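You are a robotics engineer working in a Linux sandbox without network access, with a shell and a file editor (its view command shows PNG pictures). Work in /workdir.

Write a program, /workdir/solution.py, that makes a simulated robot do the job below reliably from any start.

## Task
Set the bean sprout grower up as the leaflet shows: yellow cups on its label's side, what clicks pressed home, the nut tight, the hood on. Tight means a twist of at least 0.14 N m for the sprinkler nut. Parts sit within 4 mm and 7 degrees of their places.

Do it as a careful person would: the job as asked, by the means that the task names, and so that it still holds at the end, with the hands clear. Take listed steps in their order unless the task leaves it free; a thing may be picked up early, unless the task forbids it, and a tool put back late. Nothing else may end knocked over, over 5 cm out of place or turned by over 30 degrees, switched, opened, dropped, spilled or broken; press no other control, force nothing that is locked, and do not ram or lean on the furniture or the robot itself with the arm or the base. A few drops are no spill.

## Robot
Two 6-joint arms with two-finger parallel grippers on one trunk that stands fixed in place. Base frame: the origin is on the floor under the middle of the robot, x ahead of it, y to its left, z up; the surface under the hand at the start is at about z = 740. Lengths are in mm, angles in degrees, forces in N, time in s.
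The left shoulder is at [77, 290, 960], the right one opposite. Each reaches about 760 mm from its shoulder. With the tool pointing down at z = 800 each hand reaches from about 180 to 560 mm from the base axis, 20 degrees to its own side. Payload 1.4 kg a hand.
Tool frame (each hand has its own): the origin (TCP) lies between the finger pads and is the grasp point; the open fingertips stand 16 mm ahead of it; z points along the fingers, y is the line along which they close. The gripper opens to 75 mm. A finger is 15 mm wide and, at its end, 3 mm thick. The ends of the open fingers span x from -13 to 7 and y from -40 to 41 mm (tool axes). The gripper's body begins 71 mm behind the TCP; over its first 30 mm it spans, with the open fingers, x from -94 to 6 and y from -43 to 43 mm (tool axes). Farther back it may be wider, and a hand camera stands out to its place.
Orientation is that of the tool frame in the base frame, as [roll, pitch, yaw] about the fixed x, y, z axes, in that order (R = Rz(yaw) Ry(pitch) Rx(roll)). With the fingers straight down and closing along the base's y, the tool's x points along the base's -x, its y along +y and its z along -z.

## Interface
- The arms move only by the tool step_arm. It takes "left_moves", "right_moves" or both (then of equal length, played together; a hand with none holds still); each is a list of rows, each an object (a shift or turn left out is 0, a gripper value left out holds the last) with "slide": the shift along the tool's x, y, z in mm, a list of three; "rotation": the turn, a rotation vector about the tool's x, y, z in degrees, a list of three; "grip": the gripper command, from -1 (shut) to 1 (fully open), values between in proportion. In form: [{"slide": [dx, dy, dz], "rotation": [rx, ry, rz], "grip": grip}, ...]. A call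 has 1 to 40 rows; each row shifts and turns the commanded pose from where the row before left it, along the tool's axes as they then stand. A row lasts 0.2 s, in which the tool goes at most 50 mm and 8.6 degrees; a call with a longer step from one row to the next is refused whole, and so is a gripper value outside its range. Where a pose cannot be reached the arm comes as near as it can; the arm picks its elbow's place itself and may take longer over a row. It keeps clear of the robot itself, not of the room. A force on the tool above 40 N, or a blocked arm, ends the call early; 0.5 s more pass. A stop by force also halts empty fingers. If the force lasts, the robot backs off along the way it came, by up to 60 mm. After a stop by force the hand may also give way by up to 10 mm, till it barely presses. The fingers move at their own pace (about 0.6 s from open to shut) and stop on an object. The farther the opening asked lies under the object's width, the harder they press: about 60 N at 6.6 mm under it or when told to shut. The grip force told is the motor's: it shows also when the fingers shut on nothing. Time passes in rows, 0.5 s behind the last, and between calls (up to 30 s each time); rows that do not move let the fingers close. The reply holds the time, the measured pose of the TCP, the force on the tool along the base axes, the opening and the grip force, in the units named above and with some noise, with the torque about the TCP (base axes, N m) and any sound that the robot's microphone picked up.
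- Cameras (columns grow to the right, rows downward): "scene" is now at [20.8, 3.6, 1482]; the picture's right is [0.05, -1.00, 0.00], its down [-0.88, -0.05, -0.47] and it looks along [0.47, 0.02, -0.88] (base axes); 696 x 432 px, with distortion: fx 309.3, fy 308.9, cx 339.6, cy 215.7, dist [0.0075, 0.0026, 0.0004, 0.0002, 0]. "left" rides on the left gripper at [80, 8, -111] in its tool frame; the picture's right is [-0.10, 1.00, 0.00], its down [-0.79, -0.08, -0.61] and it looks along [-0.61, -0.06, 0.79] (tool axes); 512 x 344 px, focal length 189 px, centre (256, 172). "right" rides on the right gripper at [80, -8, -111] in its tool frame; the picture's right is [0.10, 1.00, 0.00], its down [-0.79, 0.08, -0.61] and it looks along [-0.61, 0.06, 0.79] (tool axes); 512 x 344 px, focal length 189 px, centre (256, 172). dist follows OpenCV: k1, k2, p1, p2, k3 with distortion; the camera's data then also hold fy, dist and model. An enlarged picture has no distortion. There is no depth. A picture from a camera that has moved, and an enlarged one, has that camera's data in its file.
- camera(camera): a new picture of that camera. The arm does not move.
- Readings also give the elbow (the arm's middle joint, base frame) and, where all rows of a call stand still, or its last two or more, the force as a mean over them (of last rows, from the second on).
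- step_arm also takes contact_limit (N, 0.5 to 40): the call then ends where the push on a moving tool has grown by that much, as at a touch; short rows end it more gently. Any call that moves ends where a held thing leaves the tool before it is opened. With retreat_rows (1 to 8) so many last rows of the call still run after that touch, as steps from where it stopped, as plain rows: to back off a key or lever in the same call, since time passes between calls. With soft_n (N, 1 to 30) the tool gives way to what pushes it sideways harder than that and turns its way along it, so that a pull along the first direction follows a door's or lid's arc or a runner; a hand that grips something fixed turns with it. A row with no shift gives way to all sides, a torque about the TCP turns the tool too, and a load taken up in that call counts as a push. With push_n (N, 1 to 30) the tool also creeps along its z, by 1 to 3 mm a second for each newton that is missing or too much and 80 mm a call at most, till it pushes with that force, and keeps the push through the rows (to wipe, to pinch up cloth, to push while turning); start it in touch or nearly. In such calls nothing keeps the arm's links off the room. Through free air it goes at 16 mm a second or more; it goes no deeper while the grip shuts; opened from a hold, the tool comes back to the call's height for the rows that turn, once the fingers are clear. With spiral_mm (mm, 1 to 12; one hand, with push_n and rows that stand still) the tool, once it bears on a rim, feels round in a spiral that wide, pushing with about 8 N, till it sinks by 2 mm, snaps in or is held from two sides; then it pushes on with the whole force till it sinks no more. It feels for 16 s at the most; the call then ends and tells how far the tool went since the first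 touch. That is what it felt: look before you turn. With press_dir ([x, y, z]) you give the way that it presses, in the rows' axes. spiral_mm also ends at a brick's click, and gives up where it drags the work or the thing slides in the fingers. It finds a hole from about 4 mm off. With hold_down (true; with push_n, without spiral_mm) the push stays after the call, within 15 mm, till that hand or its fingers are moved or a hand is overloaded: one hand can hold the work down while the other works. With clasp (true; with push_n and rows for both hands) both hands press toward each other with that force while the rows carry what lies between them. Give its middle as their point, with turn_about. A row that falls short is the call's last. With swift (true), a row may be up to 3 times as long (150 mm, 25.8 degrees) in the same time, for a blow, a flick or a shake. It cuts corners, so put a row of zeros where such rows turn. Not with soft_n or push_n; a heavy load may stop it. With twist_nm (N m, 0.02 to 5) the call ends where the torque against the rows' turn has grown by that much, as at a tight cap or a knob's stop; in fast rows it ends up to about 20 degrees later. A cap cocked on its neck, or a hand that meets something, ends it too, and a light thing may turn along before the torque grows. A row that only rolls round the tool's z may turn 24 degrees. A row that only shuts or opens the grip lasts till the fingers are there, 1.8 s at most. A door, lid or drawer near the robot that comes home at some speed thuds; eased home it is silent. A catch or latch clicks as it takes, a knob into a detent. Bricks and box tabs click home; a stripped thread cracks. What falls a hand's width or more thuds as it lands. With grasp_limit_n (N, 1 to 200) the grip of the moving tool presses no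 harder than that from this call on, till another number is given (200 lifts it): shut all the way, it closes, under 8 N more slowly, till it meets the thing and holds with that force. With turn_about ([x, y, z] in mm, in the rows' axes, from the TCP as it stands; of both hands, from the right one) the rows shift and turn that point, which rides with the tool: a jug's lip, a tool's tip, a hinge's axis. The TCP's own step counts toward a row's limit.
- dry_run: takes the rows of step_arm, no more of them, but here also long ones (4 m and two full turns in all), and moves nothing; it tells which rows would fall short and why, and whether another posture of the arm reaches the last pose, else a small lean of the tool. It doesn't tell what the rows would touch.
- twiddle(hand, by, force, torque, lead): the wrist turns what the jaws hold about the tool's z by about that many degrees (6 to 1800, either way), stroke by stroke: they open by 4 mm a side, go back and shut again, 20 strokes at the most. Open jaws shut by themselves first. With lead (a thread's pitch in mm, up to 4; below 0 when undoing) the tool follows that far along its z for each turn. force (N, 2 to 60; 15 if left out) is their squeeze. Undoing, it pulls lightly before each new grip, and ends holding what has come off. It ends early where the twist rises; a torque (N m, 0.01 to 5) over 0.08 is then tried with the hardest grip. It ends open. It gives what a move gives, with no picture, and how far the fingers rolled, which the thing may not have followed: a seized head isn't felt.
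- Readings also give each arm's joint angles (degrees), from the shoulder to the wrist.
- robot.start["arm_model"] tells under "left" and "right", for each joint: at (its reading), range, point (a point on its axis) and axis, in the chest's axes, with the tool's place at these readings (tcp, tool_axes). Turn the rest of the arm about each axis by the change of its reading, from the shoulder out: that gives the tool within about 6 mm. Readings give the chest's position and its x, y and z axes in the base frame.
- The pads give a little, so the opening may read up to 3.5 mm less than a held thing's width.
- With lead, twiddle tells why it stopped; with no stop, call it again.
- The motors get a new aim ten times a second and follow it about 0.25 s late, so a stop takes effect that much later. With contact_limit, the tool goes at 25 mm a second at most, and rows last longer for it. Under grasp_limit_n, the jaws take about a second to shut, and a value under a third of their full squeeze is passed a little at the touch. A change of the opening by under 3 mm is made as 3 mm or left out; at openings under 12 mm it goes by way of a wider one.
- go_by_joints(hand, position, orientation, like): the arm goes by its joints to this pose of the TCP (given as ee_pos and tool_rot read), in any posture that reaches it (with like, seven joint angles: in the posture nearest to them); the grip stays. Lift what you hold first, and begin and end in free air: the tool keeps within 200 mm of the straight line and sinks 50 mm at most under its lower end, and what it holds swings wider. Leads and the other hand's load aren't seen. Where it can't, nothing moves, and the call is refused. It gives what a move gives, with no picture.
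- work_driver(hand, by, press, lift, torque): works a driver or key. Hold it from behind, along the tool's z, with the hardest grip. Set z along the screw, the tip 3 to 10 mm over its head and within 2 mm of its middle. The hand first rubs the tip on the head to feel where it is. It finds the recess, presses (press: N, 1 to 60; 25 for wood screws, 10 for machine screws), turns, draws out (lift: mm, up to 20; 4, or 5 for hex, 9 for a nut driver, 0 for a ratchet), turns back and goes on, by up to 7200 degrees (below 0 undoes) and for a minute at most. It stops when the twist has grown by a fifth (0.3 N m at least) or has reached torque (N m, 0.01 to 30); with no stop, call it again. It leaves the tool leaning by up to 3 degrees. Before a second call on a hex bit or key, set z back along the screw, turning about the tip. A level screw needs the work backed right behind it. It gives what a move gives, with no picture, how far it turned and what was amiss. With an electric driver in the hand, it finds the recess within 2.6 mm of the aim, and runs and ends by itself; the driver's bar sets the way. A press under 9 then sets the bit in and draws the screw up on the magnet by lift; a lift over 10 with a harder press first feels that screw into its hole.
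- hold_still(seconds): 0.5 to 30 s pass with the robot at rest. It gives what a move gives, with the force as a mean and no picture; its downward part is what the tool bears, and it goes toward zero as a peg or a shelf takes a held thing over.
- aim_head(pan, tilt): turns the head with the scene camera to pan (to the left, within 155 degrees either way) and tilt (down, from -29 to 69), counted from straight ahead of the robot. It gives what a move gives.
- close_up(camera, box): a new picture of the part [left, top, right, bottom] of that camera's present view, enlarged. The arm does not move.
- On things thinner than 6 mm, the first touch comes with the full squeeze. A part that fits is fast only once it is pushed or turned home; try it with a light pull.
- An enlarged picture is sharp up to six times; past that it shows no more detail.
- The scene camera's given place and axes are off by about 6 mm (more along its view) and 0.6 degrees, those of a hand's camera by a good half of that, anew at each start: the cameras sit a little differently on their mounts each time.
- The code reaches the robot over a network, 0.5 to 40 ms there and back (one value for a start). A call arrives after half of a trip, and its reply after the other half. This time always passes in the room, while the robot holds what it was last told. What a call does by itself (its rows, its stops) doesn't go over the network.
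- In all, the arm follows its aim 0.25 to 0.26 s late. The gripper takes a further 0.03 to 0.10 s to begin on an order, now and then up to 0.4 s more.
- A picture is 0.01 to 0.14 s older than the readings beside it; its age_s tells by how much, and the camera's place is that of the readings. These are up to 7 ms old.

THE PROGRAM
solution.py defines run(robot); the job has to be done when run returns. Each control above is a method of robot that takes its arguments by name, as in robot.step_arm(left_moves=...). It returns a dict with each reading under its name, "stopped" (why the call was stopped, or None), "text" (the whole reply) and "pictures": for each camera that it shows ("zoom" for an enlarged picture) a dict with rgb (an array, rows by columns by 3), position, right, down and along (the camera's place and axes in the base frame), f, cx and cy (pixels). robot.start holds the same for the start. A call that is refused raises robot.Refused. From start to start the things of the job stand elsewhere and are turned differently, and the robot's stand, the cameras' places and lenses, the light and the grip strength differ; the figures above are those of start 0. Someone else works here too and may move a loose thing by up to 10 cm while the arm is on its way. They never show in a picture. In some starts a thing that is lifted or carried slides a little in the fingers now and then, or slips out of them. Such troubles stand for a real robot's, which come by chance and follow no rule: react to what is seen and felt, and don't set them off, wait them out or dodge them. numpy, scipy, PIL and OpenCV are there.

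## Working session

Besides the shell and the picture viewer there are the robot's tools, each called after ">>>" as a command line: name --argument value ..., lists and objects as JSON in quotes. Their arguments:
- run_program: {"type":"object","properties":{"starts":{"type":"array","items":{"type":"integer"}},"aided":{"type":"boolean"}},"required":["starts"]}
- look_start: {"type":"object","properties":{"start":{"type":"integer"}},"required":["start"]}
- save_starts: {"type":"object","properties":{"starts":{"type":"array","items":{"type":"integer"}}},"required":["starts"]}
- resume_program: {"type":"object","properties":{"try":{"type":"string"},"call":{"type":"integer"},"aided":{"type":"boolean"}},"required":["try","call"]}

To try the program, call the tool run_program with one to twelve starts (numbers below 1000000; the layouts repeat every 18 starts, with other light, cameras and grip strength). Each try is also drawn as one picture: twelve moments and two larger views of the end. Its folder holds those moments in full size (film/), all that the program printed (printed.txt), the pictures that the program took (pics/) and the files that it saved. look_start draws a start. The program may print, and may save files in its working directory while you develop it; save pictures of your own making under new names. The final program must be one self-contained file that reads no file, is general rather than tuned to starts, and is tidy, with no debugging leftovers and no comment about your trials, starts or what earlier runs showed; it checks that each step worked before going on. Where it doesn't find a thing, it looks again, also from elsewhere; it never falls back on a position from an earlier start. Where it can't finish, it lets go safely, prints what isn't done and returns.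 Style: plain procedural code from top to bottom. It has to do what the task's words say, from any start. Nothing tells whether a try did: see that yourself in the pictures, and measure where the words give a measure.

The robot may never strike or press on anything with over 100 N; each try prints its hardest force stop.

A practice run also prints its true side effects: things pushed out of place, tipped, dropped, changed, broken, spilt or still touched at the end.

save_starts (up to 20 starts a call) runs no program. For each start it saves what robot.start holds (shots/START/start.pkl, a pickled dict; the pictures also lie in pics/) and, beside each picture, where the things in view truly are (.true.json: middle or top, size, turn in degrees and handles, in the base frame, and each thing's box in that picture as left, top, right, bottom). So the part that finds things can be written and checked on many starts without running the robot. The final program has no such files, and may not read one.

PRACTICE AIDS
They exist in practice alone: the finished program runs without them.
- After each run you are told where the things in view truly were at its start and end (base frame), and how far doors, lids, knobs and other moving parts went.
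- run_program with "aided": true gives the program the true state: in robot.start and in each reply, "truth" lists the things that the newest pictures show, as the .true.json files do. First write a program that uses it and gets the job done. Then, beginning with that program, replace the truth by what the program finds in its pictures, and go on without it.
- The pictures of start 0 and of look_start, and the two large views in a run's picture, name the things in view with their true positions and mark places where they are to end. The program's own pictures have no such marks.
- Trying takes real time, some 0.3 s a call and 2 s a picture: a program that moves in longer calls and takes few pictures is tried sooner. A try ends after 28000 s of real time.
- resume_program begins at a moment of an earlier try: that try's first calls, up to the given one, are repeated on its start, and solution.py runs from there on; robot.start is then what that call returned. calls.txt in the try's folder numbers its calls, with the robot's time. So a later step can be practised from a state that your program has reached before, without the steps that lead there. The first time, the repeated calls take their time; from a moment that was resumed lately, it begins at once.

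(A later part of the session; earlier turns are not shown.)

```bash
cd /workdir && cat src/6_survey.py
```

```text
# ---------------------------------------------------------------- finding the things

TABLE, BOARD = 740.0, 749.0
# hue, saturation and brightness (the grey board's is 1), each from and to
COLOURS = {'yellow': (32, 58, 0.42, 1, 0.35, 9), 'green': (75, 145, 0.3, 1, 0.15, 9), 'blue': (200, 240, 0.33, 1, 0.2, 9),
           'red': (-18, 9, 0.42, 1, 0.3, 9), 'orange': (14, 32, 0.5, 1, 0.7, 9), 'white': (10, 72, 0.05, 0.28, 0.8, 9),
           'black': (-60, 300, 0, 0.3, 0, 0.5), 'brown': (0, 40, 0.15, 1, 0.15, 9), 'ground': (-60, 300, 0, 0.25, 0.5, 9)}
# name: colour, number, and about the area that it shows (square mm)
KIT = {'tank': ('brown', 1, 36000), 'hood': ('brown', 1, 40000), 'deck': ('white', 1, 15000), 'green cup': ('green', 2, 3600),
       'yellow cup': ('yellow', 2, 3400), 'cross': ('blue', 1, 2000), 'riser': ('blue', 1, 950), 'weight': ('white', 4, 1400),
       'pump': ('black', 1, 2100), 'nut': ('orange', 1, 750), 'cap': ('red', 1, 520)}


def add(name, pose):
    kind = name.split()[-1]
    key = next(key for key in (name + "'" * n for n in range(99)) if key not in THINGS)
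    THINGS[key] = dict(name=name, kind=kind, pose=pose, solids=SOLIDS[kind], fitted=False)
    return THINGS[key]


def named(name):
    return [t for t in THINGS.values() if t['name'] == name]


def forget(thing):
    del THINGS[next(key for key, t in THINGS.items() if t is thing)]


def half_height(kind):
    return max(solid[3] for solid in SOLIDS[kind]) / 2


def centre(thing):
    return apply(thing['pose'], [0, 0, half_height(thing['kind'])])


def tilt(T):
    return np.degrees(np.arccos(np.clip(T[..., 2, 2], -1, 1)))


def levelled(T, z):
    return frame([T[0, 3], T[1, 3], z], turn(2, heading(T)))


def lattice(xs, ys, zs):
    return np.stack(np.meshgrid(xs, ys, zs, indexing='ij'), -1).reshape(-1, 3).astype(float)


def sample(view, image, points):
    """The image's values where the points show, and which of them are in the picture."""
    seen = apply(inv(view['pose']), points)
    uv = pixels(view, seen).round().astype(int)
    inside = np.clip(uv, 0, view['size'] - 1)
    return image[inside[..., 1], inside[..., 0]], (uv == inside).all(-1) & (seen[..., 2] > 20)


def in_sight(eye, points, things):
    """Which points have a free line to the eye."""
    along = points[:, None] + np.arange(8, 330, 9)[:, None] * unit(eye - points)[:, None]
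    free = gaps(frame(along.reshape(-1, 3)), np.zeros((1, 4)), things).min(1, initial=9) > 0
    return free.reshape(len(points), -1).all(1)


def grey_of(view):
    """The colour that the board has in a wide view."""
    tones, inside = sample(view, view['tone'], apply(THINGS['board']['pose'], lattice(range(-160, 161, 10), range(-400, 401, 10), 0)))
    tones = tones[inside] if inside.sum() > 50 else view['tone'].reshape(-1, 3)
    hues = tones / tones.sum(1, keepdims=True)
    return np.median(tones[np.argsort(np.abs(hues - 1 / 3).sum(1) + (tones.mean(1) < 70))[:len(tones) // 2]], 0)


def painted(view, colour):
    hsv = cv2.cvtColor(np.float32((view['tone'] - 14) / (view['grey'] - 14)), cv2.COLOR_RGB2HSV)
    hsv[..., 0] = (hsv[..., 0] + 60) % 360 - 60
    return ((hsv >= COLOURS[colour][::2]) & (hsv <= COLOURS[colour][1::2])).all(2).astype(np.uint8)


def silhouette(view, faces):
    seen, mask = apply(inv(view['pose']), faces).reshape(-1, 3), np.zeros(view['size'][::-1], np.uint8)
    if seen[:, 2].min() > 10:
        cv2.fillConvexPoly(mask, cv2.convexHull(pixels(view, seen).round().astype(np.int32)), 1)
    return cv2.dilate(mask, np.ones((5, 5), np.uint8)) > 0


def halves(board):
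    return [scene_view(apply(board, oblong(200, 340, 0, (20, y))), 0) for y in (280, -280)]


def find_body(view):
    """Where the robot's own body shows: its front edge, the nearest in the picture, tells how far the camera is off."""
    def likelihood(T):
        behind, before = (sample(view, np.log(view['tone']), apply(T, lattice(x, range(-400, 401, 10), 860)))[0] for x in (160, 166))
        return np.minimum(np.abs(before - behind).mean(1), 0.15).mean() - 0.002 * T[0, 3]

    T = max((frame([x, 0, 0], turn(2, yaw)) for x in range(-26, 27, 2) for yaw in np.arange(-2, 2.1, 0.4)), key=likelihood)
    T, score, _ = refine([view], SHAPES['robot'], T, [3, 0.01, 0.01, 0.01, 0.01, 0.5], None, (4, 3, 2, 2))
    return T if score > 0.4 else frame()


def find_board(view):
    """Find the grey board by its border on the greener table, and set the scene camera level on it."""
    def border(view, points, outward, width):
        inner, outer = (sample(view, np.log(view['tone']) @ [-0.5, 1, -0.5], points + d * outward) for d in (-width, width))
        return (np.clip(outer[0] - inner[0], -0.1, 0.1) * inner[1]).mean(-1)

    spots, rim = lattice(range(280, 660, 6), range(-260, 261, 6), BOARD), oblong(169, 408.4, 0, per_side=24)
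    outward, options = oblong(170, 409.4, 0, per_side=24) - rim, []
    for R in turn(2, np.arange(-15, 16, 3)):
        steps = border(view, spots[:, None] + rim @ R.T, outward @ R.T, 9)
        options.append((steps.max(), frame(spots[steps.argmax()], R)))
    T, SCENE['pose'] = max(options, key=lambda option: option[0])[1], view['pose']
    views, draws = halves(T), np.random.default_rng(0).normal(size=(12, 6)) * [5, 5, 6, 0.5, 0.5, 1]
    found = [refine(views, SHAPES['board'], T @ frame(d[:3], rotmat(d[3:])), [20, 20, 8, 0.6, 0.6, 2], faces_of([THINGS['robot']]),
                    (10, 8, 6, 4, 3, 2, 2), T) for d in draws]
    T, score, _ = max(found, key=lambda fit: fit[1] + 5 * sum(border(v, apply(fit[0], rim), outward @ fit[0][:3, :3].T, 4) for v in views))
    show('board', view, [(SHAPES['board'], T)], None, score, T[:3, 3], rotvec(T[:3, :3]))  #D
    if score < 0.15:
        raise Trouble('the board is not seen')
    eye = view['pose'][:3, 3]
    fix = frame(eye, rotmat(np.degrees(np.cross(T[:3, 2], UP)))) @ frame(-eye)
    fix = shifted(fix, (BOARD - (fix @ T)[2, 3]) * UP)
    fix = inv(find_body(dict(view, pose=fix @ view['pose']))) @ fix
    add('board', levelled(fix @ T, BOARD))
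    SCENE['pose'] = view['pose'] = fix @ view['pose']


def sweep(view, shape, height, turns, count=3):
    """The likeliest poses of a large thing that stands on a level, by its edges."""
    spots, scores, C = lattice(range(230, 860, 8), range(-700, 701, 8), height), [], inv(view['pose'])
    for R in turns:
        points, directions = edge_points(view, shape, frame([500, 0, height], R), count=70, margin=999)
        seen = np.float32(apply(C, spots))[:, None] + np.float32(points @ R.T @ C[:3, :3].T)
        along = np.float32(directions @ R.T @ C[:3, :3].T)
        tangent = along[:, :2] * seen[..., 2:] - seen[..., :2] * along[:, 2:]
        way = np.round(np.arctan2(tangent[..., 0], -tangent[..., 1]) * 12 / np.pi).astype(int) % 12
        at = np.clip(pixels(view, seen) + 1.5, 0, view['size'] + 1).astype(int)
        scores.append(edge_maps(view, 3)[way, at[..., 1], at[..., 0]].mean(1))
    best, which = np.max(scores, 0), np.argmax(scores, 0)
    for _ in range(count):
        k = best.argmax()
        yield frame(spots[k], turns[which[k]])
        best[np.linalg.norm(spots - spots[k], axis=1) < 40] = -9


def patches(view, name):
    """Where patches of a part's colour lie that may be that part, each with a rank (low is likely)."""
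    colour, _, area = KIT[name]
    mask, known, around = painted(view, colour), False, painted(view, 'ground')
    for thing in THINGS.values():
        if thing['kind'] in SHAPES and thing['kind'] != 'board':
            hull = silhouette(view, faces_of([thing]))
            known = known | hull
            if thing['name'] not in KIT or KIT[thing['name']][0] == colour:
                mask[hull] = 0
    _, _, boxes, middles = cv2.connectedComponentsWithStats(cv2.morphologyEx(mask, cv2.MORPH_OPEN, np.ones((2, 2))))
    found, eye = [], view['pose'][:3, 3]
    for (left, top, wide, high, size), (u, v) in zip(boxes[1:], middles[1:]):
        ray = view['pose'][:3, :3] @ np.r_[([u, v] - view['centre']) / view['f'], 1]
        depth = (BOARD + 0.9 * half_height(name.split()[-1]) - eye[2]) / min(ray[2], -0.05)
        point, share, pad = eye + depth * ray, size * (depth / view['f']) ** 2 / area, int(25 * view['f'] / depth)
        if 0.04 < share < 4 and 140 < point[0] < 900 and abs(point[1]) < 850:
            ground = around[max(top - pad, 0):top + high + pad, max(left - pad, 0):left + wide + pad].mean()
            found.append((abs(np.log(share)) + known[int(v), int(u)] + 8 * max(0.3 - ground, 0), point))
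    return found


def resting(kind, T, eye):
    """Slide a pose to where the part lies on something: seen from afar, along the line of sight to the
    farthest such place in view; seen from close by, straight up or down."""
    middle, things = apply(T, [0, 0, half_height(kind)]), [t for t in THINGS.values() if t['kind'] not in ('robot', 'hood')]
    far = np.linalg.norm(middle - eye) > 500
    shifts = np.arange(-220, 90, 0.7)[:, None] * unit(middle - eye) if far else np.arange(-40, 25, 0.5)[:, None] * -UP
    supports = [t for t in things if t['fitted'] or t['kind'] in ('table', 'board', 'deck')]
    free = gaps(shifted(T, shifts), part_balls(kind), supports).min(1) > -0.3
    shifts = shifts[:-1][free[:-1] & ~free[1:] & (middle[2] + shifts[:-1, 2] > TABLE)]
    if len(shifts) == 0:
        return shifted(T, 999 * UP)
    shown = shifts[in_sight(eye, middle + shifts + 6 * UP, supports)]
    return shifted(T, shown[-1] if len(shown) else shifts[-1])


def standing_out(view, name, shape, T, blockers):
    """How much more of a part's colour the view shows on the shape than round it."""
    faces, mask = apply(inv(view['pose']) @ T, shape['faces']), painted(view, KIT[name][0])
    middles = faces.mean(1)
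    area = np.maximum(-(np.cross(faces[:, 1] - faces[:, 0], faces[:, 2] - faces[:, 0]) * middles).sum(1), 0)
    middles = middles[np.searchsorted(np.cumsum(area), (np.arange(80) + 0.5) / 80 * area.sum())]
    middles = middles[~hidden(middles, apply(inv(view['pose']), blockers))]
    if len(middles) == 0:
        return 0.0
    middle = faces.mean((0, 1))
    around = middle + ring(np.linalg.norm(faces - middle, axis=2).max() + 6, 0, 40)
    on, beside = (sample(view, mask, apply(view['pose'], points))[0].mean() for points in (middles, around))
    return on - beside


def identify(view, name, middle, reach, blockers, yaws=None):
    """Fit a part near a point, upright or else lying any way. Gives its pose and how sure that is."""
    kind, eye, found = name.split()[-1], view['pose'][:3, 3], []
    down = frame([0, 0, -half_height(kind)])
    shape, repeat = moved(SHAPES[kind], down), 36 if kind == 'nut' else PARTS[kind]['repeat']
    standing = join(shape, moved(SHAPES['holder'], down)) if kind == 'riser' else shape
    upright = turn(2, np.arange(0, repeat, 9) if yaws is None else yaws)
    leaning = rotmat(np.random.default_rng(0).normal(size=(50, 3)) * [16, 16, 0]) @ turn(2, 37 * np.arange(50))
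    tumbled = Rotation.random(260 if repeat == 90 else 130, random_state=0).as_matrix()
    enough = 0.55 if kind in ('hood', 'deck', 'riser') else 0.92 if kind == 'cap' else 0.75
    depth = 0.03 * np.linalg.norm(middle - eye) + 8

    def drawn(form, T, blockers, margin):
        return len(np.unique(pixels(view, apply(inv(view['pose']) @ T, edge_points(view, form, T, blockers, 900, margin)[0])) // 4, axis=0))

    for form, turns, slant in ((standing, upright, 0.3), (shape, leaning, 8), (shape, tumbled, 12)):
        for T, score, _ in fits(view, form, frame(middle, turns), reach, [depth] * 3 + [slant, slant, 6], blockers, 2 + len(turns) // 12):
            length = drawn(form, T, blockers, -3)
            raw = score; sup = weakest_support(view, form, T, blockers); col = standing_out(view, name, shape, T, blockers)  #D
            score = min(score, 1.6 * weakest_support(view, form, T, blockers))
            score *= 1 if kind == 'hood' else np.clip(standing_out(view, name, shape, T, blockers) / 0.3, 0, 1)
            score *= min(length / (0.65 * drawn(form, T, None, 999) + 10), 1)
            found.append((score * length ** 0.5 * (1 - slant / 120), score, T))
            DEV[id(T)] = 'raw %.2f sup %.2f col %.2f' % (raw, sup, col)  #D
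        _, score, T = max(found, key=lambda fit: fit[0])
        if score > enough:
            break
    why = DEV[id(T)]; [DEV.pop(id(f[2]), 0) for f in found]  #D
    if kind == 'cross' and tilt(T) > 90:
        T = T @ frame(R=turn(0, 180))
    T = (levelled(T, T[2, 3]) if tilt(T) < 6 else T) @ down
    rest = resting(kind, T, eye)
    furniture = [t for t in THINGS.values() if t['kind'] in ('robot', 'basket', 'leaflet')]
    if (rest[2, 3] > 900 or np.linalg.norm(rest[:3, 3] - T[:3, 3]) > 1.5 * depth
            or gaps(rest[None], part_balls(kind), furniture).min() < -15):
        why += ' IMPLAUSIBLE %.2f' % score  #D
        score = 0
    show(kind, view, [(SHAPES[kind], rest)], blockers, score, rest[:3, 3], 'tilt %.0f' % tilt(T), 'depth %.1f' % (T[2, 3] - rest[2, 3]), why)  #D
    return T if kind == 'cross' and T[2, 3] > rest[2, 3] else rest, score - 0.2 * (kind == 'cap')


def look_for(name, views, look, least):
    """Enlarge the likeliest patches in the views, until all parts of this name are found or no patch is left."""
    tried, radius = [], 8 + np.sqrt(KIT[name][2])
    while name in missing() and len(tried) < 3 + 2 * KIT[name][1]:
        ranked = sorted((patch for view in views for patch in patches(view, name)), key=lambda patch: patch[0])
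        points = [point for _, point in ranked if all(np.linalg.norm(point - other) > 12 for other in tried)]
        if not points:
            return
        tried.append(points[0])
        view, blockers = look(points[0][None], 18 + radius)
        view['grey'] = views[0]['grey']
        T, score = identify(view, name, points[0], 8 + 0.4 * radius, blockers)
        if score > least and all(np.linalg.norm(T[:3, 3] - other['pose'][:3, 3]) > 15 for other in named(name)):
            add(name, T)


def scene_look(points, margin):
    """An enlarged scene picture, and what may hide things in it; the edge of the robot's body is given some room."""
    return scene_view(points, margin), np.concatenate([faces_of(THINGS.values()), SHAPES['robot']['faces'] + [3, 0, 0]])


def find_tank(view):
    """Find the empty tank. Its white spigot tells on which side the label is."""
    for guess in sweep(view, SHAPES['tank'], BOARD, turn(2, np.arange(0, 90, 6)), 4):
        near, blockers = scene_look(apply(guess, oblong(92, 92, 40)), 45)
        T, score, _ = locate(near, SHAPES['tank'], [guess], 16, [8, 8, 1, 0.1, 0.1, 3], blockers)
        show('tank', near, [(SHAPES['tank'], T)], blockers, score, T[:3, 3], heading(T))  #D
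        if score > 0.4:
            spigots = [sample(near, near['tone'], apply(T @ Q, ring(2, 16, 8, (0, -48))))[0].mean() for Q in QUARTERS]
            SCENE['tank'] = levelled(T @ QUARTERS[np.argmax(spigots)], BOARD)
            add('tank', SCENE['tank'])['fitted'] = True
            return
    raise Trouble('the tank is not seen')


def follow_tank(view):
    """Find the tank again with all that is in it: it stands loose and may have been moved."""
    shape, blockers = shape_of(fitted()), faces_of([t for t in THINGS.values() if not t['fitted']])
    best, best_score = None, 0.25
    for guess in [SCENE['tank'], *sweep(view, shape, BOARD, turn(2, heading(SCENE['tank']) + np.arange(-42, 43, 6)))]:
        near = scene_view(apply(guess, np.vstack([oblong(92, 92, 0), oblong(92, 92, 100)])), 30)
        T, score, _ = locate(near, shape, [guess], 16, [8, 8, 1, 0.1, 0.1, 3], blockers)
        show('retank', near, [(shape, T)], blockers, score, (inv(SCENE['tank']) @ T)[:3, 3], heading(T) - heading(SCENE['tank']))  #D
        if score > best_score:
            best, best_score = levelled(T, BOARD), score + 0.05
        if score > 0.42:
            break
    if best is None:
        raise Trouble('the tank is not seen')
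    SCENE['tank'] = best
    move_along(fitted(), best)


def missing():
    return [name for name, (_, number, _) in KIT.items() if len(named(name)) < number]


def find_furniture(view):
    for kind, turns in (('basket', turn(2, np.arange(0, 180, 6))), ('leaflet', turn(2, np.arange(-30, 31, 3)) @ turn(1, 29.5))):
        found = [refine([view], SHAPES[kind], T, [8, 8, 2, 0.3, 0.3, 2], None, (5, 4, 3, 2)) for T in sweep(view, SHAPES[kind], TABLE, turns)]
        T, score, _ = max(found, key=lambda fit: fit[1])
        show(kind, view, [(SHAPES[kind], T)], None, score)  #D
        if score > 0.35:
            add(kind, T)


def look_around():
    """Take a new scene picture and find the tank in it; the first time also all that stands fixed."""
    view = SCENE['lens'] = make_view(SCENE['robot'].camera(camera='scene')['pictures']['scene'], SCENE.get('pose'))
    if 'board' not in THINGS:
        find_board(view)
        find_furniture(view)
    view['grey'] = grey_of(view)
    if 'tank' in THINGS:
        follow_tank(view)
    else:
        find_tank(view)


def survey(names, least):
    """Find the missing parts of these names with the scene camera."""
    view = SCENE['lens']
    for name in [name for name in missing() if name in names and name in ('hood', 'deck')]:
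        for guess in sweep(view, SHAPES[name], BOARD, turn(2, np.arange(0, 90, 6))):
            middle = apply(guess, [0, 0, half_height(name)])
            near, blockers = scene_look(middle[None], 150)
            T, score = identify(dict(near, grey=view['grey']), name, middle, 16, blockers, [heading(guess)])
            if score > least:
                add(name, T)
                break
    views = [dict(half, grey=view['grey']) for half in halves(THINGS['board']['pose'])]
    for name in names:
        look_for(name, views, scene_look, least)
    for name, stand in (('riser', 'holder'), ('cross', 'peg')):
        for thing in named(name):
            if stand not in THINGS and tilt(thing['pose']) < 6 and thing['pose'][2, 3] < BOARD + 14:
                add(stand, levelled(thing['pose'], BOARD))


def search(name, least):
    """Take a hand's camera to where it sees what the scene camera does not, and then over all the rest."""
    things = [t for t in THINGS.values() if t['kind'] not in ('table', 'board')]
    spots = apply(THINGS['board']['pose'], lattice(range(-195, 200, 30), range(-540, 601, 30), 14))
    spots = spots[gaps(frame(spots), np.zeros((1, 4)), things).min(1) > 0]
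    worth = np.where(in_sight(SCENE['pose'][:3, 3], spots, things), 0.03, 1) * (1 + 2 * (np.abs(spots - spots.mean(0))[:, 1] < 450))
    hints = [point for rank, point in patches(SCENE['lens'], name) if rank < 2.5]
    spots, worth, options = np.vstack([spots, *hints]), np.r_[worth, [40] * len(hints)], []
    for arm in ARMS.values():
        points = lattice(range(270, 600, 80), SIDE[arm['hand']] * np.arange(0, 600, 110), 950)
        out = points - shoulder(arm['hand'])
        poses = np.concatenate([tool_pose(points, np.degrees(np.arctan2(out[:, 1], out[:, 0])) + swing, -5) for swing in (-50, 0, 50)])
        for T in poses[(joints(arm, poses)[1] > 8) & (gaps(poses, hand_balls(arm['hand'], 75), things).min(1) > 35)]:
            eye = T @ arm['mount']
            seen = apply(inv(eye), spots)
            shown = (np.abs(seen[:, :2]) < seen[:, 2:] * [1.15, 0.75]).all(1) & (np.linalg.norm(seen, axis=1) < 400)
            shown[shown] = in_sight(eye[:3, 3], spots[shown], things) & ~hidden(seen[shown], apply(inv(arm['mount']), fingers(75, 4)['faces']))
            options.append((arm, T, shown))
    for _ in range(6):
        if name not in missing():
            return
        arm, T, shown = max(options, key=lambda option: worth[option[2]].sum())
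        note('search', missing(), arm['hand'], T[:3, 3], heading(T), worth[shown].sum(), worth.sum())  #D
        worth[shown] *= 0.02
        park_others(arm)
        travel(arm, T, 75, 35)
        view = hand_view(arm, tool(arm)[None, :3, 3], 999)
        view['grey'] = grey_of(view)
        look_for(name, [view], lambda points, margin: (hand_view(arm, points, margin), screens(arm)), least)
```

```bash
cd /workdir && cat src/7_job.py | head -400
```

```text
# ---------------------------------------------------------------- choosing a grip

LEANS = np.arange(-35, 56, 5)
LIGHT = 6           # N: a squeeze that gives way before the riser does
SPARE = 14          # how much wider than a part the fingers open
HOOD_RISE = 128     # how high over its seat the hood is carried, to clear the nut


def grip_pose(kind, yaw, lean, raised=0):
    """The tool's pose in the part's frame, with the lowest corner of the fingertips at the part's tip height."""
    part, lean = PARTS[kind], np.asarray(lean, float)
    c, s = np.cos(np.radians(lean)), np.sin(np.radians(lean))
    height = part['tips'] + raised + np.max([(z - 9) * c + x * s for x, z in ((4.2, 16), (6, 11), (-7, 16), (-22, -4))], 0)
    at = np.stack([part['out'] + 0 * height, 0 * height, height], -1)
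    return frame(R=turn(2, yaw)) @ tool_pose(at, 0, lean) @ frame(-PADS)


def awkwardness(arm, poses, lift, width, things, screening=()):
    """How ill each tool pose suits, with the way back along the fingers and a lift (inf: it cannot be done).

    The screening things should not stand between the camera and the pads. Poses that were tried in vain suit less."""
    ways = [poses, poses @ frame([0, 0, -40]), shifted(poses, lift * UP)]
    q, room = joints(arm, np.array(ways))
    q, room = q[0], room.min(0)
    cost = 0.3 * np.maximum(16 - room, 0) ** 2 + 80 * np.maximum(2 - room, 0) + (q[..., 4] / 14) ** 2 + (q[..., 5] / 35) ** 2
    for T in arm['tried']:
        cost += 50 * np.exp(-np.square((poses - T) / [0.5, 0.5, 0.5, 60]).sum((-1, -2)))
    cost = np.where(room > -3, cost + np.maximum(-SIDE[arm['hand']] * q[..., 0] - 45, 0) ** 2 / 20, np.inf)
    able = np.isfinite(cost)
    if able.any():
        gap = np.min([clearance(arm, T[able], hand_balls(arm['hand'], width), things) for T in ways], 0)
        lines_of_sight = np.concatenate([np.linspace([*PADS, 20], [80, 0, z, 0], 12) for z in (-111, -151)])
        sight_gap = gaps(poses[able], lines_of_sight, named('robot') + [t for t in screening if t['kind'] not in ('table', 'board')])
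        trouble = (np.maximum(12 - gap, 0) ** 2).sum(1) + (np.clip(-sight_gap, 0, 20) ** 2).sum(1)
        cost[able] += np.where((gap.min(1) > 0.3) & (sight_gap[:, 0] > -10), trouble, np.inf)
    return cost


def choose_grip(arm, thing, seat, rise):
    """The best grip for taking a thing to its seat: its cost, the grip, and the seat turned to suit the arm."""
    part = PARTS[thing['kind']]
    yaws = np.arange(0, 360, 6 if part['facets'] == 36 else 5)
    off_its_peg = thing['kind'] == 'cross' and thing['pose'][2, 3] < BOARD + 4
    grips = grip_pose(thing['kind'], yaws, LEANS[:, None], 2.5 * off_its_peg)
    others, width = in_the_way(arm, thing), part['width'] + SPARE
    take = awkwardness(arm, thing['pose'] @ grips, part['free'] + 8, width, others + [thing], others)
    take[:, yaws % part['facets'] != 0] = np.inf
    put = awkwardness(arm, seat @ grips, rise, width, others + [dict(thing, pose=seat)])
    take[LEANS > max(45, LEANS[(put < put.min() + 150).any(1).argmax()] + 5)] = np.inf      # better to move the part nearer first
    same = (yaws[:, None] - yaws) % part['repeat'] == 0
    cost = np.where(same, take[:, :, None] + put[:, None], np.inf) + (((LEANS - 22) / 5) ** 2)[:, None, None]
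    lean, at_take, at_put = np.unravel_index(cost.argmin(), cost.shape)
    if thing['kind'] != 'weight' and np.isfinite(cost.min()): note('grip', arm['hand'], thing['name'], 'lean', LEANS[lean], 'yaw', yaws[at_take], yaws[at_put], 'cost %.0f %.0f %.0f' % (cost.min(), take[lean, at_take], put[lean, at_put]))  #D
    return cost.min(), grips[lean, at_take], yaws[at_put] - yaws[at_take]


# ---------------------------------------------------------------- taking and fitting a part

def take(arm, thing, grip):
    """Grip a part and lift it. Gives False where it is not as expected, so that a new plan is needed."""
    part, shape = PARTS[thing['kind']], SHAPES[thing['kind']]
    width, slant = min(part['width'] + SPARE, 75), 1 if tilt(thing['pose']) < 1 else 4
    park_others(arm)
    travel(arm, thing['pose'] @ grip @ frame([0, 0, -40]), width)
    doubt = [3, 3, 4 if thing['kind'] == 'cross' or slant > 1 else 1.5, slant, slant, 2]
    T = sight(arm, hand_view(arm, outline(thing), 22), shape, thing['pose'], doubt, screens(arm, thing), 0.42, 35)
    arm['tried'].append(thing['pose'] @ grip)
    if T is None:       # it may have been moved, or stand on something
        thing['pose'] = sight(arm, hand_view(arm, outline(thing), 50), shape, thing['pose'], [14, 14, 14, 4, 4, 14], screens(arm, thing), 0.6, 12)
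        if thing['pose'] is None:
            forget(thing)
        return False
    thing['pose'] = T
    if joints(arm, T @ grip)[1] < -4 or clearance(arm, (T @ grip)[None], hand_balls(arm['hand'], width), [])[0, -1] < -2:
        return False
    settle(arm, T @ grip @ frame([0, 0, -6]), 4)
    view = hand_view(arm, outline(thing), 6)
    T, score, _ = locate(view, shape, [thing['pose']], 5, [1.5, 1.5, 1.5, 0.5, 0.5, 0.7], screens(arm, thing), 1)
    show('near', view, [(shape, T)], screens(arm, thing), score, (inv(thing['pose']) @ T)[:3, 3], (inv(T @ grip) @ tool(arm))[:3, 3])  #D
    if score < 0.3:
        raise Trouble('the %s is not between the fingers' % thing['name'])
    thing['pose'] = T
    settle(arm, T @ grip)
    set_fingers(arm, 0, part['squeeze'])
    note('width', arm['width'])  #D
    if not part['width'] - 8 < arm['width'] < part['width'] + 2.5:
        set_fingers(arm, width)
        raise Trouble('the fingers did not close on the %s' % thing['name'])
    seen = inv(tool(arm)) @ thing['pose']
    pads = apply(seen, grip[:3, 3] + 9 * grip[:3, 2])
    square_on = rotmat(np.degrees(np.cross(seen[:3, :3] @ grip[:3, 1] if part['facets'] > 5 else
                                           unit(np.array([0, 1, 0]) - seen[:3, 2] * seen[1, 2]), [0, 1, 0])))
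    arm['held'], arm['grip'], arm['taken'] = thing, inv(frame(pads * [1, 0, 1], square_on) @ frame(-pads) @ seen), tool(arm)
    straight(arm, shifted(tool(arm), (part['free'] + 8) * (T[:3, 2] if tilt(T) < 8 else UP)), 8)
    check_load(arm)
    return True


def let_go(arm):
    thing = arm['held']
    thing['pose'] = tool(arm) @ inv(arm['grip'])
    arm['held'] = None
    set_fingers(arm, min(PARTS[thing['kind']]['width'] + SPARE, 75))
    straight(arm, tool(arm) @ frame([0, 0, -40]))


def put_down(arm, T):
    """Lower the tool to a pose at which what it holds stands on something, and let go."""
    travel(arm, shifted(T, (PARTS[arm['held']['kind']]['free'] + 12) * UP))
    straight(arm, shifted(T, -5 * UP), 5, free=False)
    press(arm, 0)
    let_go(arm)


def free_spots(thing):
    """Places on the board or the table with room for a part and the fingers."""
    view, board, radius = SCENE['lens'], THINGS['board'], np.linalg.norm(part_balls(thing['kind'])[:, :2], axis=1).max()
    spots = lattice(range(240, 640, 30), range(-600, 601, 30), BOARD)
    inside = ([170, 410] - np.abs(apply(inv(board['pose']), spots)[:, :2])).min(1)
    spots[inside < 0, 2] = TABLE
    others = [t for t in THINGS.values() if t is not thing and t['kind'] not in ('table', 'board')]
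    room = gaps(frame(spots + 8 * UP), np.zeros((1, 4)), others).min(1)
    plain = sample(view, painted(view, 'ground'), spots[:, None] + ring(radius + 20, 0, 16))[0].mean(1) > 0.85
    good = plain & (np.abs(inside) > radius + 12) & (room > radius + 20)
    return spots[good], np.maximum(radius + 50 - room[good], 0) + np.maximum(radius + 35 - np.abs(inside[good]), 0)


def choose_move(arm, thing):
    """The best way to stand a part up within easy reach, or else to lay it down on the way there: cost, grip, tool pose."""
    part, (spots, cramped) = PARTS[thing['kind']], free_spots(thing)
    out = (spots - shoulder(arm['hand']))[:, :2]
    cramped = cramped + (np.maximum(np.abs(np.linalg.norm(out, axis=1) - 330) - 50, 0) / 10) ** 2
    cramped = cramped + np.linalg.norm(spots - centre(thing), axis=1) / 20 + np.maximum(290 - spots[:, 0], 0) / 3
    near = np.argsort(cramped)[:36]
    yaws, leans, width = np.arange(0, 360, part['facets']), np.arange(-180, 180, 5), min(part['width'] + SPARE, 75)
    slants = {s: s * s / 10 for s in ((0,) if thing['kind'] == 'riser' else (-20, -10, 0, 10, 20))}
    if tilt(thing['pose']) > 45:
        slants.update({side * s: (300 if tilt(thing['pose']) < 135 else 100) + (s - 90) ** 2 / 10 for s in (80, 90, 100, 110) for side in (1, -1)})
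    headings = np.degrees(np.arctan2(out[near, 1], out[near, 0])) + np.array([-40, 0, 40])[:, None]
    others, balls, best = in_the_way(arm, thing), part_balls(thing['kind']), (np.inf, None, None)
    for depth in (9, 12):
        grips = frame(R=turn(2, yaws)) @ tool_pose([part['out'], 0, part['waist']], 0, leans[:, None]) @ frame([0, 0, -depth])
        poses, take_cost = thing['pose'] @ grips, np.full(grips.shape[:2], np.inf)
        sensible = (poses[..., 2, 2] < -0.5) & (np.abs(poses[..., 2, 1]) < 0.4)
        take_cost[sensible] = awkwardness(arm, poses[sensible], part['free'] + 8, width, others + [thing], others) + 5 * (depth - 9)
        for lean, costs, row in zip(leans, take_cost, grips):
            for slant, penalty in slants.items():
                lean_down = (lean - slant + 180) % 360 - 180
                if costs.min() + penalty < best[0] and -45 <= lean_down <= 60 and len(near):
                    held = tool_pose([0, 0, 0], 0, lean_down) @ inv(row[costs.argmin()])
                    offset = apply(held, [0, 0, half_height(thing['kind'])]) * [1, 1, 0] + (apply(held, balls[:, :3])[:, 2].min() - 2) * UP
                    downs = frame(spots[near], turn(2, headings)) @ tool_pose(-offset, 0, lean_down)
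                    cost = costs.min() + penalty + cramped[near] + awkwardness(arm, downs, 25, width, others)
                    if abs(slant) > 45:     # the grip that will stand it up has to be possible there, too
                        next_grip = tool_pose([0, 0, part['width'] / 2 + 3], 0, -30 if slant > 0 else 40) @ frame([0, 0, -12])
                        cost += awkwardness(arm, frame(spots[near], turn(2, headings)) @ next_grip, 25, width, others)
                    if cost.min() < best[0]:
                        best = cost.min(), row[costs.argmin()], downs.reshape(-1, 4, 4)[cost.argmin()]
                        DEV['move'] = (lean, slant, lean_down, depth, costs.min())  #D
    note('move', arm['hand'], thing['name'], '%.0f' % best[0], DEV.pop('move', None), None if best[2] is None else best[2][:3, 3])  #D
    return best


def restage(things):
    """Move one of some parts that no single grip takes to the seat."""
    plans = [(*choose_move(arm, thing), arm, thing) for thing in things for arm in ARMS.values()]
    cost, grip, down, arm, thing = min(plans, key=lambda plan: plan[0])
    if not np.isfinite(cost):
        raise Trouble('no hand can take the %s' % thing['name'])
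    if take(arm, thing, grip):
        goal = down @ inv(grip) @ arm['grip']
        put_down(arm, frame(goal[:3, 3], down[:3, :3]))
        forget(thing)


def landing(arm, tip, height):
    """The joints and the place of a point on the tool, once the shoulder alone has lowered it to a height."""
    q = arm['q'].copy()
    for _ in range(3):
        point = apply(tool(arm, q), tip)
        q[1] += (height - point[2]) / rates(arm, point, q)[2, 1]
    return q, point


def line_up(arm, mouth, play, tries=12):
    """Trim the wrist until lowering the shoulder would bring the part's foot onto the mouth."""
    tip = inv(arm['grip'])[:3, 3]
    for _ in range(tries):
        q, point = landing(arm, tip, mouth[2])
        miss = (mouth - point)[:2]
        note('line', miss, 'gap %.1f' % (apply(tool(arm), tip)[2] - mouth[2]))  #D
        if np.linalg.norm(miss) < play:
            return
        J = rates(arm, point, q)
        J = J[:2] - np.outer(J[:2, 1], J[2] / J[2, 1])
        step = np.zeros(6)
        step[[3, 4]] = np.linalg.solve(J[:, [3, 4]], miss)
        if abs(step[4]) < 0.3:
            step[4], step[[3, 5]] = 0, np.linalg.solve(J[:, [3, 5]], miss)
        nudge(arm, np.clip(step, -2, 2) * (np.abs(step) * np.linalg.norm(J, axis=0) > 0.55 * play))


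def poise(arm, seat, height, drop):
    """Bring the part to where the shoulder alone lowers it, by drop mm, to this height over its seat."""
    over = seat @ frame([0, 0, height])
    q = joints(arm, over @ arm['grip'])[0]
    q[1] += drop / rates(arm, over[:3, 3], q)[2, 1]
    straight(arm, tool(arm, q), 8)


def lower(arm, height):
    """Lower the part's foot to a height by the shoulder alone, so that the other joints' friction holds them."""
    ahead = lag(arm, arm['q'])
    aim = landing(arm, inv(arm['grip'])[:3, 3], height)[0] + ahead + np.eye(6)[1] * arm['band']
    send(arm, list(np.linspace(arm['q'] + ahead, aim, 5)) + [aim])


def height_over(arm, seat):
    return (inv(seat) @ tool(arm) @ inv(arm['grip']))[2, 3]


def look_at_work(arm, base):
    """Find the base and the held part afresh. The deck is found together with the riser that stands in it."""
    group = [base] + [t for t in fitted() if (base['kind'], t['kind']) == ('deck', 'riser')]
    wide, near = sight_grower(arm, outline(base), 10), check_load(arm)
    shape, blockers, doubt = shape_of(group), screens(arm, *group), [1, 1, 0.5, 0.3, 0.3, 0.5]
    T = locate(wide, shape, [base['pose']], 3, doubt, blockers, 1, 3)[0]
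    T, score, info = refine([wide, near], shape, T, doubt, blockers, (4, 3, 3, 2, 2))
    show('base', wide, [(shape, T)], blockers, score, (inv(base['pose']) @ T)[:3, 3], rotvec((inv(base['pose']) @ T)[:3, :3]), np.sqrt(np.diag(np.linalg.inv(info + 1e-2 * np.eye(6)))))  #D
    if base['kind'] in ('deck', 'cross') and score > 0.45:
        off = inv(base['pose']) @ T
        move_along(group, base['pose'] @ levelled(off, 0))
    return T


def press_home(arm, most):
    """Press what the fingers hold down, harder and harder till it clicks, and ease off."""
    for force in (3, 6, 10, 15, 20, 25, 30):
        if force <= most and not clicked():
            press(arm, force)
            note('press', force, tool(arm)[:3, 3])  #D
    press(arm, 0)


def centre_up(arm, base, place):
    """Shift a part that has play on its seat to the middle of its place in the tank."""
    for _ in range(2):
        seat, tank = look_at_work(arm, base) @ place, THINGS['tank']['pose']
        x, y, z = apply(inv(tank), seat[:3, 3])
        seat[:3, 3] = apply(tank, [40 * round(x / 40), 40 * round(y / 40), z])
        note('centre', (inv(seat) @ arm['held']['pose'])[:3, 3], '%.1f %.1f' % (x, y))  #D
        if np.linalg.norm((inv(seat) @ arm['held']['pose'])[:2, 3]) < (1.7 if base['kind'] == 'tank' else 2.4):
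            return
        poise(arm, seat, 0, 4)
        line_up(arm, seat[:3, 3], 0.8, 4)
        lower(arm, seat[2, 3] - 3)
        press(arm, 0)


def insert(arm, base, place):
    """Bring the held part into its place, which is given in the frame of the base."""
    thing = arm['held']
    kind, entry = thing['kind'], PARTS[thing['kind']]['entry']
    travel(arm, base['pose'] @ place @ frame([0, 0, entry + 22]) @ arm['grip'])
    check_load(arm)
    sight_grower(arm, outline(THINGS['tank']))
    arm['tried'].append(base['pose'] @ place @ arm['grip'])
    for farther in (0, 0, -1.2, 1.2, -2.4, 2.4):        # along the camera's view, where it judges least well
        goal = base['pose'] @ place @ arm['grip']
        if gaps(goal[None], hand_balls(arm['hand'], arm['width']), in_the_way(arm)).min() < -1.5:
            raise Trouble('the %s has slid too far in the fingers' % thing['name'])
        listen_anew()
        poise(arm, base['pose'] @ place, entry, 6.5)
        seat = look_at_work(arm, base) @ place
        mouth = apply(seat, [0, 0, entry])
        line_up(arm, mouth + farther * unit((mouth - (tool(arm) @ arm['mount'])[:3, 3]) * [1, 1, 0]), PARTS[kind]['play'])
        lower(arm, mouth[2] - 9)
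        where(arm, seat, 'lowered')  #D
        if height_over(arm, seat) > entry - 4:
            press_home(arm, 3)
            where(arm, seat, 'pushed')  #D
        if height_over(arm, seat) > entry - 3 and not clicked() and kind != 'nut':
            feel_in(arm)
            where(arm, seat, 'felt')  #D
        if height_over(arm, seat) > entry - 3 and not clicked():
            continue
        if kind in ('cup', 'cross'):
            set_fingers(arm, 0, LIGHT)
        if not clicked() and (kind in CLICKING or height_over(arm, seat) > 4):
            straight(arm, seat @ frame([0, 0, -2]) @ arm['grip'], 6, free=False)
            where(arm, seat, 'down')  #D
        if height_over(arm, seat) > 6 and not clicked() and kind not in ('cup', 'cross', 'nut'):
            feel_in(arm)
            where(arm, seat, 'felt')  #D
        press_home(arm, 30 if kind in CLICKING else 3)
        where(arm, seat, 'eased')  #D
        if clicked() if kind in CLICKING else height_over(arm, seat) < (entry - 6 if kind == 'cross' else 4):      # the cross slides on by itself
            if kind in ('deck', 'cup', 'weight'):
                centre_up(arm, base, place)
            seen_bias(arm, base, place)  #D
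            return
        set_fingers(arm, 0, PARTS[kind]['squeeze'])
    raise Trouble('the %s does not go in' % thing['name'])


def seated(view, kind, seat, blockers, reach=6):
    """The pose of a part, if the view shows it on its seat."""
    depths, yaws = ((0, -4, -8), (0, 9, 18, 27)) if kind == 'nut' else ((0,), (0,))
    guesses = [seat @ frame([0, 0, z], turn(2, yaw)) for z in depths for yaw in yaws]
    T, score, _ = locate(view, SHAPES[kind], guesses, reach, [2, 2, 3, 1.5, 1.5, 3], blockers)
    off = inv(seat) @ T
    heights = apply(off, ring(SOLIDS[kind][0][4], 0, 8))[:, 2]
    show('placed', view, [(SHAPES[kind], T)], blockers, score, off[:3, 3], rotvec(off[:3, :3]))  #D
    if score > 0.38 and np.linalg.norm(off[:2, 3]) < 7 and heights.max() < 4.5 and heights.min() > min(depths) - 6:
        yaw = heading(off) if kind in ('deck', 'cross', 'nut', 'hood') else 0
        return seat @ frame(off[:3, 3] * [kind != 'riser', kind != 'riser', kind == 'nut'], turn(2, yaw))


def share_out(loose, seats):
    """The plan for the first seat, where the loose parts are shared out among the seats as suits the arms best."""
    rise = HOOD_RISE if loose[0]['kind'] == 'hood' else PARTS[loose[0]['kind']]['entry'] + 22
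    plans = [[min(((*choose_grip(arm, thing, seat, rise), arm, thing) for arm in ARMS.values()), key=lambda plan: plan[0])
              for thing in loose] for seat in seats[:len(loose)]]
    costs = [[min(plan[0], 1500 - 100 * k) for plan in row] for k, row in enumerate(plans)]
    return plans[0][linear_sum_assignment(costs)[1][0]]


def fit(name, places):
    """Take a loose part of this name to the first of some places, each a base and a pose in its frame.

    Gives the part, or None if it is not there yet."""
    kind, loose, (base, place) = name.split()[-1], [t for t in named(name) if not t['fitted']], places[0]
    if not loose:
        raise Trouble('no %s is found' % name)
    cost, grip, yaw, arm, thing = share_out(loose, [each['pose'] @ at for each, at in places])
    note('plan', arm['hand'], name, 'cost %.0f' % cost, 'lean %.0f' % np.degrees(np.arccos(-grip[2, 2])), thing['pose'][:3, 3])  #D
    if not np.isfinite(cost):
        return restage(loose)
    if not take(arm, thing, grip):
        return None
    SCENE['may be seated'] = True
    if kind == 'hood':
        cover(arm, base['pose'] @ place @ frame(R=turn(2, yaw)))
        let_go(arm)
        view, blockers = grower_view(np.concatenate([hand_faces(arm), faces_of([thing])])), hand_faces(arm)
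    else:
        insert(arm, base, place @ frame(R=turn(2, yaw)))
        let_go(arm)
        view = hand_view(arm, outline(thing), 25)
        view['pose'] = sight_grower(arm, outline(THINGS['tank']))['pose']
        blockers = np.zeros((0, 3, 3))
    T = seated(view, kind, base['pose'] @ place, np.concatenate([blockers, screens(arm, thing)]))
    if T is None:
        raise Trouble('the %s does not sit right' % name)
    thing.update(pose=T, fitted=True)
    return thing


# ---------------------------------------------------------------- the nut

NUT_OPEN, PITCH = 42, 1.25
TWIST = 0.26        # N m: well over the 0.14 that counts as tight


def choose_stroke():
    """The arm, the lean, and the first and last heading of the best stroke for turning the nut."""
    yaws, leans, options = np.arange(-180, 180, 3), np.arange(20, 51, 5), []
    things = [t for t in THINGS.values() if t['kind'] not in ('nut', 'cross', 'riser')]
    for arm in ARMS.values():
        for lean in leans:
            poses = frame(THINGS['nut']['pose'][:3, 3]) @ grip_pose('nut', yaws, lean + 0 * yaws)
            able = (joints(arm, poses)[1] > 5) & (gaps(poses, hand_balls(arm['hand'], NUT_OPEN), things).min(1) > 5)
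            for span in np.split(yaws[able], np.flatnonzero(np.diff(yaws[able]) > 3) + 1):
                if len(span) > 14:
                    length = min(np.ptp(span), 162)
                    options.append((length - 2 * lean + 0.01 * np.ptp(span), arm, lean, span.mean() + length / 2, span.mean() - length / 2))
    if not options:
        raise Trouble('no arm can turn the nut')
    return max(options, key=lambda option: option[0])[1:]


def look_at_nut(arm):
    """Find the nut and the cross afresh. Gives the gap that is left between them."""
    nut, cross = THINGS['nut'], THINGS['cross']
    view, height = hand_view(arm, outline(cross), 6), nut['pose'][2, 3] - cross['pose'][2, 3]
    N, score, _ = locate(view, SHAPES['nut'], [nut['pose'] @ frame(R=turn(2, a)) for a in (0, 9, 18, 27)], 12,
                         [2, 2, 2, 0.3, 0.3, 6], hand_faces(arm), 4, 5)
    show('nut', view, [(SHAPES['nut'], N)], hand_faces(arm), score, (inv(nut['pose']) @ N)[:3, 3], heading(N))  #D
    nut['pose'] = N
    C, cross_score, _ = locate(view, SHAPES['cross'], N @ frame([0, 0, -height], turn(2, np.arange(0, 90, 4))), 2.5,
                               [0.1, 0.1, 2, 0.3, 0.3, 4], screens(arm, cross), 3, 5)
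    shift = C[:3, 3] - cross['pose'][:3, 3]
    show('cross', view, [(SHAPES['cross'], C)], screens(arm, cross), cross_score, shift, heading(C))  #D
    if min(score, cross_score) < 0.35:
        raise Trouble('the nut and the cross are not seen on the riser')
    for thing in fitted():
        thing['pose'] = shifted(thing['pose'], shift)
    nut['pose'], cross['pose'] = (frame(T[:3, 3], turn(2, heading(T))) for T in (N, C))
    return N[2, 3] - C[2, 3] - 10
```

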